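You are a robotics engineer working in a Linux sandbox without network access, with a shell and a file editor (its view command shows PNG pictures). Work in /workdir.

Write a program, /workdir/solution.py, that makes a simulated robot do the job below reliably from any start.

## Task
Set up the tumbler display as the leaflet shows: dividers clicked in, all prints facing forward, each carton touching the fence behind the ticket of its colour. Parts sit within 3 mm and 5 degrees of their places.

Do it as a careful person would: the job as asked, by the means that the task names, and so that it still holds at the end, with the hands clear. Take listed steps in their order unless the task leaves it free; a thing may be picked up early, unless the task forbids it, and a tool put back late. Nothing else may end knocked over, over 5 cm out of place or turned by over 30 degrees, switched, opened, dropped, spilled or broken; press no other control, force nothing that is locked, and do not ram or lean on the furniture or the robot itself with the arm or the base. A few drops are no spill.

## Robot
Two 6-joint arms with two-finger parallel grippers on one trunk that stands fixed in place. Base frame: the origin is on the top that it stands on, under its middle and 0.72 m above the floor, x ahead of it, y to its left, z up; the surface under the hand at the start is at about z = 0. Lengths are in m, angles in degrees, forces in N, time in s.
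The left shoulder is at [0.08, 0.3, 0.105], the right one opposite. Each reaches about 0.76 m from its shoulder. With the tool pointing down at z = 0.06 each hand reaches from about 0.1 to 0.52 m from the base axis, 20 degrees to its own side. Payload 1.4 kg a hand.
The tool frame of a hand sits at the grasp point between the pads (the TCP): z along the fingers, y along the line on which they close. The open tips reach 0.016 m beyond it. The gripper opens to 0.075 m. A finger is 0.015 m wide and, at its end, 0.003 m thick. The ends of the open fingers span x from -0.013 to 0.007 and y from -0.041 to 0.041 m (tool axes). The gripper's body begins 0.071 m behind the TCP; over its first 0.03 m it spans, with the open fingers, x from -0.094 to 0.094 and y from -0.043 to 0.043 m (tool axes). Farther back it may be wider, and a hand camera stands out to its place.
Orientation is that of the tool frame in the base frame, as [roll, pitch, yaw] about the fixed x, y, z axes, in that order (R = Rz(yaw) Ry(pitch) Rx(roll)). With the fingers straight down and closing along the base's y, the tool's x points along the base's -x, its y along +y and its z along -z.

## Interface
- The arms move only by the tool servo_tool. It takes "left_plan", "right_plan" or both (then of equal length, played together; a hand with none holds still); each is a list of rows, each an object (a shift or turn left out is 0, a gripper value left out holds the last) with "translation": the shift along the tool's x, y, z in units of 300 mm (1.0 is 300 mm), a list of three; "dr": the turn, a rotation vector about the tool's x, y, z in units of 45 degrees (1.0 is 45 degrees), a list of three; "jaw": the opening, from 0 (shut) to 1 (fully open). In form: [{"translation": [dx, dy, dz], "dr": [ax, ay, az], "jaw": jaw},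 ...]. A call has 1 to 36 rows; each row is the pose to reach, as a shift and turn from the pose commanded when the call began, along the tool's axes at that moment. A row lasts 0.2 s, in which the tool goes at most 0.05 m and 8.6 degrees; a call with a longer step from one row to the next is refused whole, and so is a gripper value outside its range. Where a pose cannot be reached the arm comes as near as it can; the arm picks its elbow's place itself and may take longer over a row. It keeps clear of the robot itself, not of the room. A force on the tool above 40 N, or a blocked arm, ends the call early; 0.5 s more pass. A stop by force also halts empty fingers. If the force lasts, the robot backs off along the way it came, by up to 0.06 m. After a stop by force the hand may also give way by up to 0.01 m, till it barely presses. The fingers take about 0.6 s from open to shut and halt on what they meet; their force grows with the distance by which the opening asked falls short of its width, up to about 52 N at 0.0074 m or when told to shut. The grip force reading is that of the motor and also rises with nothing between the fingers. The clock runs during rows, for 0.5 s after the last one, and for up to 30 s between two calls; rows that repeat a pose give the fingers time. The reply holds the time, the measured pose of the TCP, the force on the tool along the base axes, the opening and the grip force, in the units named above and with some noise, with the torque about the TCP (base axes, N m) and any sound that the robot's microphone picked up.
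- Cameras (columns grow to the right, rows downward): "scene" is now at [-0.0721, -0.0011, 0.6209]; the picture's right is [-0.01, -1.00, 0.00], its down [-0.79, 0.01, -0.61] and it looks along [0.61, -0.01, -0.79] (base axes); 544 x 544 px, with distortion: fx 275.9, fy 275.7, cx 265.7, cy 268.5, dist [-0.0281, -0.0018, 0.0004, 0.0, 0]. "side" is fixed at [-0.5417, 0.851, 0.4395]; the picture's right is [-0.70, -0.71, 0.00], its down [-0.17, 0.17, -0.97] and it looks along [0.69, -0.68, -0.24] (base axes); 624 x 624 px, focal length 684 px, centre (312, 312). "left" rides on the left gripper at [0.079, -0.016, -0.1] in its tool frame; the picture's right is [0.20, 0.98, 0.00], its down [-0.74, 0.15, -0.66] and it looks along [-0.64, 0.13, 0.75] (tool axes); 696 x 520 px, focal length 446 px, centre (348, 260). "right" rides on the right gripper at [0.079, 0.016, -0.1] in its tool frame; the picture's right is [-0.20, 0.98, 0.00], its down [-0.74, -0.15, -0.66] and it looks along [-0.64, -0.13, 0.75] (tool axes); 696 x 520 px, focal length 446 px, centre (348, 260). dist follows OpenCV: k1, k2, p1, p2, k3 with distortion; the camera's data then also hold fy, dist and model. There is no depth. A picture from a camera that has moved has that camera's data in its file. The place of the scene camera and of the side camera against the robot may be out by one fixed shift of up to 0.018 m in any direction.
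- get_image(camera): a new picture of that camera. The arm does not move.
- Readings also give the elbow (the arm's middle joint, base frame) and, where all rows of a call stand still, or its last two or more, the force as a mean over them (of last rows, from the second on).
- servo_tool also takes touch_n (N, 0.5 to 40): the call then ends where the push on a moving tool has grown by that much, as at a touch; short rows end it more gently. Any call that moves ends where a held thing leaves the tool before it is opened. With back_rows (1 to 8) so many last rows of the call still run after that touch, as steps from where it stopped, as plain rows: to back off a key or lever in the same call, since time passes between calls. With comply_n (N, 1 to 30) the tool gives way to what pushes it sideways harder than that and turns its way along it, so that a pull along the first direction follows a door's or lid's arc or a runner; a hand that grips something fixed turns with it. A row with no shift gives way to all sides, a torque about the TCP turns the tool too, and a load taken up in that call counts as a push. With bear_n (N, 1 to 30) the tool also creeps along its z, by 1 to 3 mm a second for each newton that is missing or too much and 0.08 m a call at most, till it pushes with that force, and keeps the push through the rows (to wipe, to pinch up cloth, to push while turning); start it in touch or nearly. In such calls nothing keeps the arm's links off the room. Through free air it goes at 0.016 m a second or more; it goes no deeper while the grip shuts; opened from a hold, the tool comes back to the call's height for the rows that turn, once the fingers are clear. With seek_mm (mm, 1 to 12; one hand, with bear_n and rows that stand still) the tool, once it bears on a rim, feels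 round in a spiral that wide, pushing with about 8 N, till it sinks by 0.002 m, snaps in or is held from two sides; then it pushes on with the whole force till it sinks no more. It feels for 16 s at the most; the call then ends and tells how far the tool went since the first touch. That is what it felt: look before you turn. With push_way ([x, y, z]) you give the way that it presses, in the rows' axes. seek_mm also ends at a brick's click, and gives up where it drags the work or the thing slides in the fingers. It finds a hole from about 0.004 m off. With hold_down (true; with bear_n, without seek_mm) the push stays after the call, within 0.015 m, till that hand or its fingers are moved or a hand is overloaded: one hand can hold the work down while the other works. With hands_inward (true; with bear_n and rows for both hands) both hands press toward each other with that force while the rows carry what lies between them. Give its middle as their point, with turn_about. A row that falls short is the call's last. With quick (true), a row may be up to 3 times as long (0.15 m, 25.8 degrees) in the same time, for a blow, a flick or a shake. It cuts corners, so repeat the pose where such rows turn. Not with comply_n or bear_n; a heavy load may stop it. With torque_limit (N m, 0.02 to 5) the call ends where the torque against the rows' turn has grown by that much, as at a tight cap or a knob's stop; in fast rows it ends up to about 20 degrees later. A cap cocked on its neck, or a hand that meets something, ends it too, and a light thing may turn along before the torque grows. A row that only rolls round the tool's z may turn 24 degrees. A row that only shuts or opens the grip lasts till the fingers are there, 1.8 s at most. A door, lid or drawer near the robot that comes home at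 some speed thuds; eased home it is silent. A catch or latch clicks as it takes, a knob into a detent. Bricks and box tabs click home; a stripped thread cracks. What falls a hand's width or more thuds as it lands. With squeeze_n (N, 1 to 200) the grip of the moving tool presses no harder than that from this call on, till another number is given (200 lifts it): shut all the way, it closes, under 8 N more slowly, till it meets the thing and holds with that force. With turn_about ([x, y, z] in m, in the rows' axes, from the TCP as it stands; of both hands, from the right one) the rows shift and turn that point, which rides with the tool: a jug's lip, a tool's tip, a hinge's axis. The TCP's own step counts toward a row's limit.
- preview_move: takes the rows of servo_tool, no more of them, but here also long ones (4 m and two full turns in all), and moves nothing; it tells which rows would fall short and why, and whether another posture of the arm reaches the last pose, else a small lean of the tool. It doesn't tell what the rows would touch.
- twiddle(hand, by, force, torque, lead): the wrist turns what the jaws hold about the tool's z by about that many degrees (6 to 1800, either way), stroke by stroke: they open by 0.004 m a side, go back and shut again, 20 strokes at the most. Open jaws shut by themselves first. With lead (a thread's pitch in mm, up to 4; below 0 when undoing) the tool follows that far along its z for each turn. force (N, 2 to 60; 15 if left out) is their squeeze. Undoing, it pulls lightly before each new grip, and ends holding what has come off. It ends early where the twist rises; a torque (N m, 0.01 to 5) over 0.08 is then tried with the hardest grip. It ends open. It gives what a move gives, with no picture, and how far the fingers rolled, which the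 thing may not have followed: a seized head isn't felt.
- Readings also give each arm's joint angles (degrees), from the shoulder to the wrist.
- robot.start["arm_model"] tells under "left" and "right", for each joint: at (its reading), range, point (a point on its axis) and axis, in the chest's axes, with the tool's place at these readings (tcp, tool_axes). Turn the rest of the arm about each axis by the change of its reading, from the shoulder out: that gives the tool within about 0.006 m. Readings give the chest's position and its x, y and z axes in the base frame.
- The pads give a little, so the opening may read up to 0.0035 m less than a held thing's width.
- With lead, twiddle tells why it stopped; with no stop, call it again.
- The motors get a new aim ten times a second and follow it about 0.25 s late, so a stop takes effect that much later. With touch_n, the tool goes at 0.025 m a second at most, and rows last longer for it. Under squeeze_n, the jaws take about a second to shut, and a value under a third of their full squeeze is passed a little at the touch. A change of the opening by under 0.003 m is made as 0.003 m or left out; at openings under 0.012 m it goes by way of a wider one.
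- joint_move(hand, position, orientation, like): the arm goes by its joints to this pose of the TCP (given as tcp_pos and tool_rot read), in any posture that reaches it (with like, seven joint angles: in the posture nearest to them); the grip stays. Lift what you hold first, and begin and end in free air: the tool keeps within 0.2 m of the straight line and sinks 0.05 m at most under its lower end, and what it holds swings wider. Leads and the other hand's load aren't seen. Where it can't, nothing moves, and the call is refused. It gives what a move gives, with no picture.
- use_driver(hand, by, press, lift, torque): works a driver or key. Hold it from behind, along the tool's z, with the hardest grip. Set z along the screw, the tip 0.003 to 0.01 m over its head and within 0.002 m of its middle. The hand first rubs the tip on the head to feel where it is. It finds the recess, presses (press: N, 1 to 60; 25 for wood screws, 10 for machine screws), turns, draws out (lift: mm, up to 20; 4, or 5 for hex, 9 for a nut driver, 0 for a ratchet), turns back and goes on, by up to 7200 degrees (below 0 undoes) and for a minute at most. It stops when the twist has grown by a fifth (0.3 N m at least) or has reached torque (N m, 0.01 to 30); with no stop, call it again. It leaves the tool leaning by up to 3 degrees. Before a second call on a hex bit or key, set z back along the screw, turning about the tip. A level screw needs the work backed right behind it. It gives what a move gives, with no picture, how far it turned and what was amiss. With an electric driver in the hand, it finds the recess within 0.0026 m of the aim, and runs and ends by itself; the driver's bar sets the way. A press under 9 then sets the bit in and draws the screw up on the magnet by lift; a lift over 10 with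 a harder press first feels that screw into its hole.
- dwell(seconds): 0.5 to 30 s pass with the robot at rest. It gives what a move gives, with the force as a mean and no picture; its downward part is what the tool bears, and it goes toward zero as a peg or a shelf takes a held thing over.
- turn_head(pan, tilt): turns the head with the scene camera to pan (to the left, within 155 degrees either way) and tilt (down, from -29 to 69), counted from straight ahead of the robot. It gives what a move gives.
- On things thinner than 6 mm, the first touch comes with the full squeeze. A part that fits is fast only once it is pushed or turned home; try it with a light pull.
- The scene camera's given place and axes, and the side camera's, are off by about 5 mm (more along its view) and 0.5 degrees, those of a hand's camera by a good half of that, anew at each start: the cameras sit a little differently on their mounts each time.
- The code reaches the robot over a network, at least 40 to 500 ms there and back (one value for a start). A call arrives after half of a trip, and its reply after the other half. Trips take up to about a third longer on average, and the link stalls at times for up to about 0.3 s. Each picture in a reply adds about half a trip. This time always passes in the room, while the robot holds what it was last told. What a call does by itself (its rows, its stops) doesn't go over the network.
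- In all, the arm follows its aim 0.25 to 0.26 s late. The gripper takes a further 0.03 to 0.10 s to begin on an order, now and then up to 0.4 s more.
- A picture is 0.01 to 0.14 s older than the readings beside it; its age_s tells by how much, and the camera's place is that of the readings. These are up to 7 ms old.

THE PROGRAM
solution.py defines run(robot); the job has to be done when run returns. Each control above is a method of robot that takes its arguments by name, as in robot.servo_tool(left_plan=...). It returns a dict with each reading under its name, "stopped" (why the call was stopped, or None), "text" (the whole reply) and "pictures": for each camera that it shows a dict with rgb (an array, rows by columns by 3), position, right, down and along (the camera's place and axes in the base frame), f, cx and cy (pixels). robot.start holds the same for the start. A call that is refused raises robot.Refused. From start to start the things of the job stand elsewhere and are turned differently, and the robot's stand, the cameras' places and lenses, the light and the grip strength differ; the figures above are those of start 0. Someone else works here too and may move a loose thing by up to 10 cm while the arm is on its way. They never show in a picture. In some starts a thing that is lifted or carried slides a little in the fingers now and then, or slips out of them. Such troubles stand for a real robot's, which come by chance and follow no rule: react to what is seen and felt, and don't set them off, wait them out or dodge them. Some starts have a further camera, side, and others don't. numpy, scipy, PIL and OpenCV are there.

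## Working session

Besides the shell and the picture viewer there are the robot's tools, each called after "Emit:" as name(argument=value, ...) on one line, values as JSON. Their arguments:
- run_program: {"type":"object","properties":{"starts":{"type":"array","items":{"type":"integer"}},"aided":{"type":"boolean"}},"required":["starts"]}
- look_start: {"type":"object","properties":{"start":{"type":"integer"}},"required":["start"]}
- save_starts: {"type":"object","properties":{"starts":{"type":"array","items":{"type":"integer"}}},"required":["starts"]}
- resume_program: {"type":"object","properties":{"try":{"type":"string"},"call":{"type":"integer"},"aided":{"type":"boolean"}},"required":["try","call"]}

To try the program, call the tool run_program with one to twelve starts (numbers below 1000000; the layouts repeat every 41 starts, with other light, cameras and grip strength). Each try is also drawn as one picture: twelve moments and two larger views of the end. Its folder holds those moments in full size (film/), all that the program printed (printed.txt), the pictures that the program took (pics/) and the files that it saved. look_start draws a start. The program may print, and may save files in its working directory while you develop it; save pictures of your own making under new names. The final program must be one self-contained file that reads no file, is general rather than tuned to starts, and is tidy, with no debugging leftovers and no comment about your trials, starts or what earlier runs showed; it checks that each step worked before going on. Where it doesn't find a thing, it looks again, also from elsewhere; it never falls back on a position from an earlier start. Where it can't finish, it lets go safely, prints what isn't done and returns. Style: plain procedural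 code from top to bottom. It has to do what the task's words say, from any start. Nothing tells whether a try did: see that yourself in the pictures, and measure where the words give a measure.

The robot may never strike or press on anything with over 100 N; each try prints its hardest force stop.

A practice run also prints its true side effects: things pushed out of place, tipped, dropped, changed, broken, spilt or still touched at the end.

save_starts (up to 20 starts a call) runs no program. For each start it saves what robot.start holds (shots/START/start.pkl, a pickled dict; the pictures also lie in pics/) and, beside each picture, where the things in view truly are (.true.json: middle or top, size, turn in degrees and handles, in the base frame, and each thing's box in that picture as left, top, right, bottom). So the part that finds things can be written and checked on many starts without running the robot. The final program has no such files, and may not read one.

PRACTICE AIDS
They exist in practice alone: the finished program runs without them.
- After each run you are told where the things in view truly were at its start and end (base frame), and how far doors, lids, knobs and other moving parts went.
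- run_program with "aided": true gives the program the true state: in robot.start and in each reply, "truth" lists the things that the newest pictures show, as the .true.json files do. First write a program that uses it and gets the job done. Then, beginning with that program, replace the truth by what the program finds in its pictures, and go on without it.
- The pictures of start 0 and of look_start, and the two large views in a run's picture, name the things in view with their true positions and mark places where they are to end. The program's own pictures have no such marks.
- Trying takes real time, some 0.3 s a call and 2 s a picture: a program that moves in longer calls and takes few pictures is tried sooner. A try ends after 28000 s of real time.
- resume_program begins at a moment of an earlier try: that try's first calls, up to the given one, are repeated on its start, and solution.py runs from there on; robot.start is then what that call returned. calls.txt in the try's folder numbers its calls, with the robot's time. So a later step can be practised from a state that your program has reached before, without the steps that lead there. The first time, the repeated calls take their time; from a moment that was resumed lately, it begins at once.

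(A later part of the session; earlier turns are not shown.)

```bash
cd /workdir; sed -n '1440,1642p' runs/056_start2999/out.txt | grep -v "^    v\|  ticket ticket" | cut -c1-230
```

```text
  gripped 0.0032 [-0.2 -0.5 -0.2 | 0.2 0.2 -0.0]
  MOVED ('front fence', 0) [-1.5 -52.5 1.0] -> [1.4 -51.9 0.0] v 336
  MOVED ('little tumbler carton', -2) [-66.4 -22.3 0.0] -> [-63.7 -21.2 0.0] v 336
  drag 1 [24.6 -7.6 -0.1 | 0.0 -0.0 4.2] lag [-9.8 -9.7 35.9 | 0.9 -0.0 0.2] grip [-1.3 0.4 3.7 | 1.7 1.1 1.2] 0.0035 [-7.  19.2  8.6]
  drag 2 [25.9 5.0 -0.1 | 0.0 -0.0 9.0] lag [-9.2 11.0 34.7 | 13.3 -0.2 3.6] grip [-1.5 7.0 8.6 | 4.1 1.3 0.2] 0.0042 [-11.   19.2   9.1]
  deck ease [0.31 0.31 0.00] 0.43799855878541044
PLAN ticket 2 -66 0.5488326803745223 right [0.0 0.0 36.2 | -0.0 -172.5 -0.0]
    travel left 3 gap [7 86 123 122 52] [6.9] [25 -30 72 48 0 0] [0] room [7]
    arrive [0.3 0.1 -0.9 | -0.0 -0.5 0.1]
    standoff [21 41] [0 -17 22] [6 14] [15 11]
    travel right 3 gap [60 88 81 59 24] [24.0] [-73 -18 128 77 -2 17] [10] room [40]
    arrive [-0.8 0.8 -0.0 | 0.2 0.0 -0.0]
    offlook ticket rack [3.4 -1.7 -2.9] base [8.1 4.8 -2.0] bias [-1.0 -0.4 -1.0 -0.0 -0.9 -3.8]
    travel right 3 gap [33 35 43 43 19] [18.7] [-71 -21 134 74 -3 20] [16] room [19]
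    arrive [-0.5 0.2 -1.0 | 0.1 0.1 -0.0]
  stopped: None ["right hand out of reach, approached as far as the arm can: row 2 (row 2: the arm would meet the robot's body; short by 0.005 m and 0.0 degrees)"]
RAISE 4 the hand met something on its way to the ticket 2 @ set_up persist do_step fetch take close_on call 1021
Trouble: the hand met something on its way to the ticket 2
    travel right 3 gap [24 44 73 90 65] [24.0] [-25 -30 72 48 0 0] [13] room [31]
    arrive [0.0 -0.9 -1.3 | 0.1 -0.1 0.2]
  deck ease [0.27 0.26 0.04] 0.5362075789788382
PLAN ticket 2 -66 0.48020807594788295 right [0.0 0.0 35.4 | -0.0 -165.0 -0.0]
    standoff [21 38] [12 -11 22] [8 24] [13 8]
    travel right 3 gap [49 91 78 53 24] [24.2] [-71 -10 125 80 -5 19] [0] room [38]
    arrive [-0.5 1.2 -2.3 | 0.0 -0.1 -0.1]
    offlook ticket rack [-1.7 1.8 2.9] base [9.4 5.8 1.5] bias [-0.9 -0.4 -1.0 0.1 -0.6 -3.7]
    travel right 3 gap [43 46 48 43 18] [17.5] [-74 -12 132 75 -4 16] [18] room [18]
    arrive [-0.8 -0.1 -0.6 | -0.1 0.1 -0.2]
  stopped: None ["right hand out of reach, approached as far as the arm can: row 3 (row 3: the arm would meet the robot's body; short by 0.004 m and 0.0 degrees)"]
RAISE 5 the hand met something on its way to the ticket 2 @ set_up persist do_step fetch take close_on call 1032
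Trouble: the hand met something on its way to the ticket 2
    travel right 3 gap [24 62 87 90 67] [24.0] [-25 -30 72 48 0 0] [15] room [24]
    arrive [0.4 1.0 -0.6 | 0.1 0.0 -0.0]
  deck ease [0.28 0.28 0.07] 0.5759517752572783
PLAN ticket 2 -66 0.45894083689771537 right [-6.0 0.0 36.2 | -0.0 -172.5 -0.0]
    standoff [22 41] [3 -6 22] [5 15] [14 10]
    travel right 3 gap [59 91 76 53 24] [24.0] [-70 -22 130 79 -3 20] [9] room [39]
    arrive [-0.1 -0.4 -1.6 | -0.1 -0.2 -0.1]
    offlook ticket rack [0.2 0.1 -2.2] base [7.9 5.9 -2.6] bias [-0.9 -0.5 -1.1 -0.0 -0.7 -3.8]
    travel right 3 gap [32 30 28 23 19] [18.6] [-70 -22 135 74 -3 20] [17] room [19]
    arrive [-0.5 -0.3 -1.1 | 0.2 -0.0 0.1]
  stopped: None ["right hand out of reach, approached as far as the arm can: row 1 (row 1: the arm would meet the robot's body; short by 0.005 m and 0.0 degrees)"]
RAISE 6 the hand met something on its way to the ticket 2 @ set_up persist do_step fetch take close_on call 1045
Trouble: the hand met something on its way to the ticket 2
    travel right 3 gap [24 47 71 90 64] [24.0] [-25 -30 72 48 0 0] [12] room [37]
    arrive [-0.4 -1.0 0.1 | 0.3 0.1 0.2]
  deck ease [0.27 0.26 0.04] 0.5319876744342299
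PLAN ticket 2 -66 0.4346497492317286 right [6.0 0.0 35.4 | -0.0 -165.0 -0.0]
    standoff [21 39] [3 6 21] [9 15] [13 8]
    travel right 3 gap [59 90 77 55 24] [24.0] [-72 -13 127 81 -5 17] [9] room [38]
    arrive [-0.4 1.6 -1.6 | 0.2 0.1 -0.3]
    offlook ticket rack [-0.8 1.6 0.1] base [8.6 6.2 -2.2] bias [-0.9 -0.6 -1.1 0.0 -0.7 -3.8]
    travel right 3 gap [32 40 38 31 18] [17.6] [-74 -11 130 75 -4 16] [16] room [18]
    arrive [0.5 0.4 -0.5 | -0.4 0.1 -0.0]
  stopped: None ["right hand out of reach, approached as far as the arm can: row 3 (row 3: the arm would meet the robot's body; short by 0.005 m and 0.0 degrees)"]
RAISE 7 the hand met something on its way to the ticket 2 @ set_up persist do_step fetch take close_on call 1058
Trouble: the hand met something on its way to the ticket 2
    travel right 3 gap [24 56 73 90 65] [24.0] [-25 -30 72 48 0 0] [13] room [26]
    arrive [0.1 -1.5 0.7 | 0.3 0.2 -0.1]
  deck ease [0.27 0.26 0.05] 0.5486844680427425
PLAN ticket 2 -66 0.4329233927062427 right [6.0 0.0 36.2 | -0.0 -172.5 -0.0]
    standoff [22 45] [-0 7 25] [7 13] [15 8]
    travel right 3 gap [61 90 77 57 24] [24.0] [-71 -22 129 80 -2 19] [11] room [43]
    arrive [-0.1 0.2 -0.6 | -0.1 -0.1 -0.3]
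    offlook ticket rack [0.0 0.5 -1.1] base [8.2 5.8 -2.3] bias [-0.9 -0.7 -1.0 -0.0 -0.9 -3.8]
    travel right 3 gap [29 42 43 41 19] [18.8] [-72 -20 133 73 -2 19] [17] room [19]
    arrive [0.4 0.5 -0.5 | -0.0 -0.4 -0.2]
  stopped: None ["right hand out of reach, approached as far as the arm can: row 3 (row 3: the arm would meet the robot's body; short by 0.004 m and 0.0 degrees)"]
RAISE 8 the hand met something on its way to the ticket 2 @ set_up persist do_step fetch take close_on call 1071
Trouble: the hand met something on its way to the ticket 2
    travel right 3 gap [24 49 73 90 66] [24.0] [-25 -30 72 48 0 0] [14] room [25]
    arrive [-1.0 -2.8 -1.1 | 0.4 -0.2 0.0]
  deck ease [0.27 0.26 0.04] 0.540349728742889
PLAN ticket 2 -66 0.4180455706537177 right [-6.0 0.0 35.4 | -0.0 -165.0 -0.0]
    standoff [21 38] [11 -9 21] [6 21] [12 8]
    travel right 3 gap [53 90 76 50 24] [24.0] [-70 -12 126 80 -5 19] [3] room [37]
    arrive [0.4 1.2 0.1 | 0.2 0.2 -0.0]
    offlook ticket rack [-0.9 1.7 2.1] base [8.8 5.1 -0.1] bias [-0.9 -0.7 -0.9 0.2 -0.7 -3.6]
    travel right 3 gap [39 46 49 44 17] [17.5] [-73 -14 133 75 -4 17] [19] room [17]
    arrive [-0.2 0.2 0.3 | -0.0 -0.1 -0.0]
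  stopped: None ["right hand out of reach, approached as far as the arm can: row 2 (row 2: the arm would meet the robot's body; short by 0.009 m and 0.0 degrees)"]
RAISE 9 the hand met something on its way to the ticket 2 @ set_up persist do_step fetch take close_on call 1082
Trouble: the hand met something on its way to the ticket 2
    travel right 3 gap [24 53 74 90 65] [24.0] [-25 -30 72 48 0 0] [13] room [39]
    arrive [-7.3 -1.7 -0.6 | 0.2 -0.0 0.1]
  deck ease [0.27 0.27 0.06] 0.5612057720494014
PLAN ticket 2 -66 0.38160662385393324 right [0.0 0.0 37.0 | 0.0 180.0 0.0]
    standoff [23 40] [-3 -1 21] [6 8] [16 11]
    travel right 3 gap [63 90 82 59 24] [24.0] [-69 -30 133 77 0 22] [14] room [39]
    arrive [-2.0 -0.6 -2.7 | -0.0 -0.4 -0.3]
    offlook ticket rack [-0.2 0.4 -1.6] base [7.9 4.1 -2.8] bias [-0.9 -0.8 -0.9 0.3 -0.9 -3.6]
    travel right 3 gap [27 41 41 37 19] [19.5] [-67 -30 137 73 -0 23] [17] room [19]
    arrive [-1.0 0.1 -0.0 | 0.1 0.0 -0.3]
  stopped: None ["right hand out of reach, approached as far as the arm can: row 2 (row 2: the arm would meet the robot's body; short by 0.009 m and 0.0 degrees)"]
RAISE 10 the hand met something on its way to the ticket 2 @ set_up persist do_step fetch take close_on call 1095
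Trouble: the hand met something on its way to the ticket 2
    travel right 3 gap [24 49 74 90 67] [24.0] [-25 -30 72 48 0 0] [15] room [41]
    arrive [-4.4 -5.1 2.1 | 0.9 0.4 0.3]
  deck ease [0.27 0.27 0.05] 0.5477833942211312
PLAN ticket 2 -66 0.3543911853743502 right [0.0 0.0 36.2 | -0.0 -172.5 -0.0]
    standoff [22 41] [-4 4 22] [7 9] [14 9]
    travel right 3 gap [67 90 81 59 24] [24.0] [-72 -23 131 80 -2 19] [15] room [40]
    arrive [-0.4 2.6 -1.9 | -0.1 -0.0 -0.4]
    offlook ticket rack [0.7 1.1 0.4] base [8.1 3.4 -2.2] bias [-0.9 -0.8 -0.9 0.3 -0.9 -3.6]
    travel right 3 gap [29 46 51 49 19] [18.7] [-71 -21 135 74 -3 19] [18] room [19]
    arrive [0.3 -0.4 -1.3 | -0.5 -0.2 0.6]
  stopped: None ["right hand out of reach, approached as far as the arm can: row 2 (row 2: the arm would meet the robot's body; short by 0.008 m and 0.0 degrees)"]
RAISE 11 the hand met something on its way to the ticket 2 @ set_up persist do_step fetch take close_on call 1108
Trouble: the hand met something on its way to the ticket 2
RAISE 12 the hand met something on its way to the ticket 2 @ _run_code <module> run run set_up persist call 1108
Not done: the ticket at -66 mm, the ticket at 0 mm, the ticket at 66 mm (the hand met something on its way to the ticket 2).
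    travel right 3 gap [24 52 90 90 63] [24.0] [-25 -30 72 48 0 0] [11] room [45]
```

```bash
cd /workdir; sed -n '925,1060p' runs/056_start3005/out.txt | grep -v "MISS 0.00/0" | cut -c1-200
```

```text
  deck ease [1.00 0.54 0.54 0.54] 1.0
TURN blue carton left [360.7 -45.5 0.0 | 0.0 0.0 163.9]
    standoff [18 41] [-2 7 25] [146 133] [22 16]
    travel left 0 gap [38 36 30 68 41] [27.8] [-59 17 70 76 16 43] [0] room [28]
    arrive [1.2 0.1 0.4 | -0.2 -0.0 -0.2]
    v274 left  blue carton ok 0.97/114 z=1.2 [-2.7 2.0 1.0 | 0.2 0.4 -0.8]
    offlook blue carton [-0.1 1.4 -1.0] base [9.2 -2.9 -4.6] bias [0.5 -0.2 -1.5 4.1 0.5 2.2]
    travel left 3 gap [40 56 61 48 18] [17.8] [-59 18 76 71 16 43] [0] room [18]
    arrive [-0.5 -0.1 0.1 | 0.3 0.1 -0.1]
    v275 left  blue carton ok 0.91/119 z=0.7 [0.9 -1.3 -0.1 | 0.0 -0.0 0.2]
    v276 left  blue carton ok 0.96/127 z=1.7 [-2.0 1.8 0.4 | 0.0 0.2 -0.2]
  gripped 0.0554 [-0.7 0.4 1.2 | -0.1 0.2 0.1]
    v277 left  blue carton ok 0.97/75 z=1.3 [-0.5 -0.2 0.9 | 0.1 -0.5 -0.3]
    travel left 3 gap [26 82 79 72 37] [25.9] [-51 31 63 67 -13 -34] [0] room [26]
    arrive [-0.5 -0.4 1.0 | 0.1 0.3 0.4]
    v278 left  blue carton ok 0.98/77 z=4.1 [-2.3 0.0 -3.6 | -0.1 1.9 -0.0]
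    v279 scene blue carton ok 0.83/103 z=1.3 [-1.9 1.8 -0.8 | -0.4 0.0 0.5]
  set [-1.4 1.4 -1.1 | 0.1 0.4 0.1] [ 0.7 -2.4  2.3]
    v280 left  blue carton ok 0.97/116 z=1.5 [3.1 0.0 -0.9 | -0.6 -0.6 -0.4]
    v281 scene blue carton ok 0.78/93 z=1.7 [2.3 -1.5 -0.0 | -0.0 -0.0 0.5]
PLAN blue carton 66 1.0065051020408164 right [0.0 0.0 88.3 | -170.4 0.0 57.9]
    travel left 3 gap [20 72 84 105 52] [20.0] [25 -30 72 48 0 0] [0] room [20]
    arrive [-1.0 0.1 -4.4 | 0.3 -0.3 -0.3]
    standoff [12 41] [-11 3 29] [181 174] [22 13]
    travel right 0 gap [50 126 129 120 41] [41.3] [57 13 81 73 36 69] [0] room [41]
    arrive [-0.1 1.7 -3.0 | -0.6 -0.1 0.1]
    v282 right blue carton ok 0.97/107 z=1.7 [-1.5 3.2 -0.4 | -0.1 0.5 -1.2]
    offlook blue carton [0.4 -2.0 0.9] base [-3.9 -4.1 4.5] bias [0.6 -0.2 -0.7 -1.8 0.0 -0.5]
    travel right 3 gap [43 75 69 47 13] [12.7] [56 13 89 65 35 67] [0] room [13]
    arrive [-2.4 -0.4 -1.6 | -0.3 0.0 -0.2]
    v283 right blue carton ok 0.92/117 z=1.4 [-0.8 1.1 0.1 | 0.1 -0.3 -0.3]
    v284 right blue carton ok 0.97/121 z=0.6 [0.5 0.4 -0.1 | 0.1 0.0 -0.1]
  gripped 0.0554 [1.4 1.2 1.1 | 0.1 0.1 -0.1]
    v285 right blue carton ok 0.97/48 z=0.7 [-0.7 0.0 0.7 | -0.1 0.1 0.2]
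    standoff [19 42] [9 -22 19] [189 183] [31 24]
    travel right 3 gap [25 89 113 88 42] [25.4] [42 14 78 62 -40 -53] [0] room [25]
RAISE 2 the blue carton slipped out of the fingers @ find_lane approach travel drive send check_grips call 754
Trouble: the blue carton slipped out of the fingers
    travel right 0 gap [104 124 128 103 52] [51.9] [-25 -30 72 48 0 0] [0] room [121]
    arrive [2.6 -0.0 -0.2 | 0.3 0.0 -0.3]
    v286 scene deck ok 0.61/419 z=0.1 [-0.0 0.0 0.0 | 0.0 0.0 -0.0]
    v286 scene leaflet stand ok 0.91/592 z=0.4 [0.0 -0.0 0.0 | 0.0 0.0 0.0]
    v286 scene blue carton MISS 0.26/231 z=1.5 [-3.4 -1.1 0.0 | 0.0 -0.0 0.2]
  find blue carton False [0.26 0.26 0.26] [307.7 -192.4 0.0 | 0.0 0.0 -34.3]
  find blue carton True [0.61 0.61 0.59] [411.7 -146.3 28.0 | -34.4 -106.8 106.8]
    v287 scene blue carton ok 0.88/230 z=0.1 [0.3 0.0 0.5 | -0.0 0.3 0.0]
    v288 scene deck ok 0.60/419 z=0.1 [-0.0 0.0 0.0 | 0.0 0.0 -0.0]
    v288 scene leaflet stand ok 0.92/579 z=0.4 [0.0 -0.0 0.0 | 0.0 0.0 0.0]
    v288 scene blue carton ok 0.88/231 z=0.1 [-0.1 0.0 -0.0 | -0.0 0.0 0.0]
    watch right ('blue carton',) 200 [1.28 1.46 1.46]
    travel right 0 gap [52 123 85 75 55] [51.7] [-6 -14 122 51 -26 32] [0] room [55]
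    arrive [0.7 -0.0 -1.3 | -0.0 0.1 -0.1]
    v289 right blue carton ok 0.95/231 z=1.1 [-2.3 1.5 -3.5 | -0.0 -0.1 0.7]
  ends blue carton -0.41671473
    travel right 0 gap [58 69 78 123 52] [51.9] [-25 -30 72 48 0 0] [0] room [58]
    arrive [-1.9 -1.1 2.5 | 0.4 0.1 0.3]
    watch left ('blue carton',) 200 [2.00 2.01 2.04]
    travel left 0 gap [47 114 98 53 61] [47.2] [-69 26 84 31 -24 -62] [0] room [53]
    arrive [-4.3 -3.7 -0.8 | 0.1 0.0 -0.4]
    v290 left  blue carton ok 0.89/189 z=1.1 [-2.0 -1.8 -3.1 | 0.3 -0.7 0.5]
  ends blue carton 0.25677478
    travel left 0 gap [59 53 98 114 52] [51.9] [25 -30 72 48 0 0] [0] room [53]
    arrive [1.0 1.2 -4.4 | -0.0 0.1 -0.2]
    watch right ('blue carton',) 200 [1.41 1.43 1.48]
    travel right 0 gap [52 109 96 84 91] [51.9] [12 -17 113 79 -10 -100] [0] room [83]
    arrive [0.1 -0.2 0.2 | -0.1 -0.0 -0.2]
    v291 right blue carton ok 0.94/179 z=0.7 [2.0 -0.6 -1.8 | -0.1 -0.4 -0.2]
  ends blue carton -0.36592066
    travel right 0 gap [91 83 96 109 52] [51.9] [-25 -30 72 48 0 0] [0] room [83]
    arrive [-0.9 1.0 -3.6 | -0.1 -0.3 0.0]
    watch left ('blue carton',) 200 [1.66 2.22 2.31]
    travel left 0 gap [48 109 85 60 52] [47.6] [-62 48 38 79 -7 -91] [0] room [48]
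    arrive [-2.3 0.1 -2.3 | 0.3 -0.2 -0.0]
    v292 left  blue carton ok 0.95/218 z=1.2 [1.7 2.0 0.0 | -0.5 0.4 0.1]
  ends blue carton 0.5369574
RAISE 3 no hand can stand the blue carton up @ run run set_up persist do_step stand_up call 779
Trouble: no hand can stand the blue carton up
    travel left 0 gap [53 61 84 107 52] [49.7] [25 -30 72 48 0 0] [0] room [50]
    arrive [-0.4 -0.8 -1.0 | 0.0 0.0 0.1]
    v293 scene deck ok 0.61/419 z=0.1 [-0.0 0.0 0.0 | 0.0 0.0 -0.0]
    v293 scene leaflet stand ok 0.93/579 z=0.4 [0.0 -0.0 0.0 | 0.0 0.0 0.0]
    v293 scene blue carton ok 0.88/231 z=0.1 [-0.0 0.0 -0.0 | -0.0 -0.0 0.0]
    v294 scene deck ok 0.60/418 z=0.1 [-0.0 0.0 0.0 | 0.0 0.0 -0.0]
    v294 scene leaflet stand ok 0.93/579 z=0.3 [0.0 -0.0 0.0 | 0.0 0.0 0.0]
    v294 scene blue carton ok 0.88/231 z=0.1 [0.0 0.0 0.0 | -0.0 -0.0 0.0]
    watch right ('blue carton',) 200 [1.25 1.47 1.47]
    travel right 0 gap [49 118 67 56 42] [42.3] [4 13 87 79 -29 -12] [0] room [42]
    arrive [-0.4 -0.6 0.2 | -0.2 0.1 -0.0]
    v295 right blue carton ok 0.94/230 z=0.6 [0.2 1.3 1.1 | 0.1 0.3 -0.3]
  ends blue carton -0.4410392
    travel right 0 gap [42 55 66 116 52] [41.5] [-25 -30 72 48 0 0] [0] room [42]
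    arrive [-0.7 1.0 -0.6 | 0.4 0.1 -0.3]
    watch left ('blue carton',) 200 [1.81 2.13 2.25]
    travel left 0 gap [51 110 92 72 64] [50.8] [-59 34 45 71 -4 103] [0] room [64]
    arrive [1.2 0.1 3.1 | 0.1 -0.2 -0.4]
    v296 left  blue carton ok 0.92/231 z=1.0 [0.0 -0.8 0.6 | 0.3 0.1 -0.3]
  ends blue carton -0.51364267
RAISE 4 no hand can stand the blue carton up @ run run set_up persist do_step stand_up call 791
Trouble: no hand can stand the blue carton up
    travel left 0 gap [64 74 93 112 52] [51.9] [25 -30 72 48 0 0] [0] room [64]
    arrive [0.2 -1.0 0.2 | 0.5 0.1 0.2]
    v297 scene deck ok 0.61/418 z=0.1 [-0.0 0.0 0.0 | 0.0 0.0 -0.0]
    v297 scene leaflet stand ok 0.93/579 z=0.3 [0.0 -0.0 0.0 | 0.0 0.0 0.0]
    v297 scene blue carton ok 0.88/231 z=0.1 [0.1 0.0 -0.0 | 0.0 -0.1 -0.0]
    v298 scene deck ok 0.61/418 z=0.1 [-0.0 0.0 0.0 | 0.0 0.0 -0.0]
    v298 scene leaflet stand ok 0.93/579 z=0.3 [0.0 0.0 0.0 | 0.0 0.0 0.0]
    v298 scene blue carton ok 0.88/231 z=0.1 [0.0 0.0 -0.0 | 0.0 -0.0 -0.0]
    watch right ('blue carton',) 200 [1.55 1.56 1.57]
    travel right 0 gap [50 121 74 55 53] [50.0] [6 3 95 79 5 -8] [0] room [55]
    arrive [-1.3 0.4 0.4 | 0.1 -0.1 -0.4]
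    v299 right blue carton ok 0.95/191 z=0.2 [0.8 0.2 -0.9 | -0.1 0.0 -0.1]
  ends blue carton 0.052240387
    travel right 0 gap [53 55 72 120 52] [51.9] [-25 -30 72 48 0 0] [0] room [54]
    arrive [-0.2 -1.3 -0.7 | 0.1 -0.1 -0.0]
    watch left ('blue carton',) 200 [1.80 1.89 1.95]
    travel left 0 gap [52 112 94 45 41] [41.1] [-57 34 73 41 5 -73] [0] room [41]
    arrive [-4.9 0.9 0.6 | -0.1 -0.4 0.0]
    v300 left  blue carton ok 0.92/219 z=0.5 [1.1 1.0 -1.0 | -0.1 -0.3 -0.0]
  ends blue carton -1.1187146
RAISE 5 no hand can stand the blue carton up @ run run set_up persist do_step stand_up call 803
Trouble: no hand can stand the blue carton up
    travel left 0 gap [42 44 94 113 52] [41.6] [25 -30 72 48 0 0] [0] room [42]
    arrive [0.4 0.2 -1.6 | 0.3 -0.1 -0.2]
    v301 scene deck ok 0.61/418 z=0.1 [-0.0 0.0 0.0 | 0.0 0.0 -0.0]
    v301 scene leaflet stand ok 0.93/579 z=0.3 [0.0 0.0 0.0 | 0.0 0.0 0.0]
    v301 scene blue carton ok 0.87/231 z=0.1 [-0.0 0.0 -0.1 | -0.0 0.1 0.0]
    v302 scene deck ok 0.60/418 z=0.1 [-0.0 0.0 0.0 | 0.0 0.0 -0.0]
    v302 scene leaflet stand ok 0.93/579 z=0.3 [0.0 0.0 0.0 | 0.0 0.0 0.0]
    v302 scene blue carton ok 0.87/231 z=0.1 [-0.0 0.0 0.0 | -0.0 0.0 0.0]
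    watch right ('blue carton',) 200 [1.30 1.31 1.36]
    travel right 0 gap [50 113 62 41 47] [40.7] [14 9 96 60 -9 5] [0] room [41]
    arrive [0.6 1.4 0.5 | -0.2 -0.1 -0.1]
    v303 right blue carton ok 0.95/154 z=0.4 [0.2 -0.3 -0.5 | 0.1 0.2 -0.1]
  ends blue carton -0.52427053
RAISE 6 no hand can stand the blue carton up @ run run set_up persist do_step stand_up call 811
Trouble: no hand can stand the blue carton up
```

```bash
cd /workdir; ls; wc -l src/*; ls dev; nproc
```

```text
dev
pics
runs
shots
solution.py
solution_run053.py
src
src_bak11
src_bak12
src_bak13
src_bak14
src_bak15
start0
tab.py
   193 src/a_geometry.py
    93 src/b_shapes.py
   183 src/c_vision.py
   167 src/d_belief.py
   278 src/e_motion.py
    91 src/f_looking.py
   244 src/f_search.py
   163 src/g_grasps.py
   361 src/h_parts.py
   164 src/i_cartons.py
   186 src/j_deck.py
   256 src/k_fallen.py
   165 src/l_survey.py
   207 src/m_steps.py
    34 src/z_run.py
  2785 total
F
S
all3.sh
an1.py
an10.py
an11.py
an12.py
an13.py
an14.py
an15.py
an16.py
an2.py
an20.py
an21.py
an22.py
an3.py
an30.py
an4.py
an40.py
an41.py
an42.py
an43.py
an44.py
an45.py
an46.py
an47.py
an48.py
an49.py
an5.py
an50.py
an51.py
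an52.py
an53.py
an54.py
an55.py
an56.py
an57.py
an58.py
an59.py
an6.py
an60.py
an7.py
an70.py
an8.py
an9.py
bias.py
br.py
build.py
chk.py
cx.py
dbg.py
e1.py
e2.py
e20.py
e3.py
e4.py
e5.py
ed.py
endchk.py
ev.sh
ex1.py
ex2.py
ex3.py
ex4.py
ex5.py
ex6.py
ex7.py
ex8.py
ex9.py
exp1.py
exp1m.py
exp2.py
exp3.py
exp4.py
exp5.py
exp6.py
exp7.py
explib.py
f1.py
f2.py
fits.pkl
fl.sh
fr.py
fs.py
g1.py
g2.py
g3.py
kin.py
kin0.py
lag.py
lag2.py
lag3.py
lean_stat.py
lg.py
lim.pkl
ln.py
load.py
mont.py
mv.py
mv2.py
names.py
p1.py
p2.py
p3.py
p4.py
p5.py
plot.py
pr.sh
pv.py
q1.py
replay.py
res.py
rp.py
s1.py
s2.py
s3.py
s4.py
s5.py
sm.sh
study.py
study2.py
t1.py
t10.py
t11.py
t12.py
t2.py
t3.py
t4.py
t5.py
t6.py
t7.py
t8.py
t9.py
tk.py
top.py
wall.py
wrap.py
2
```

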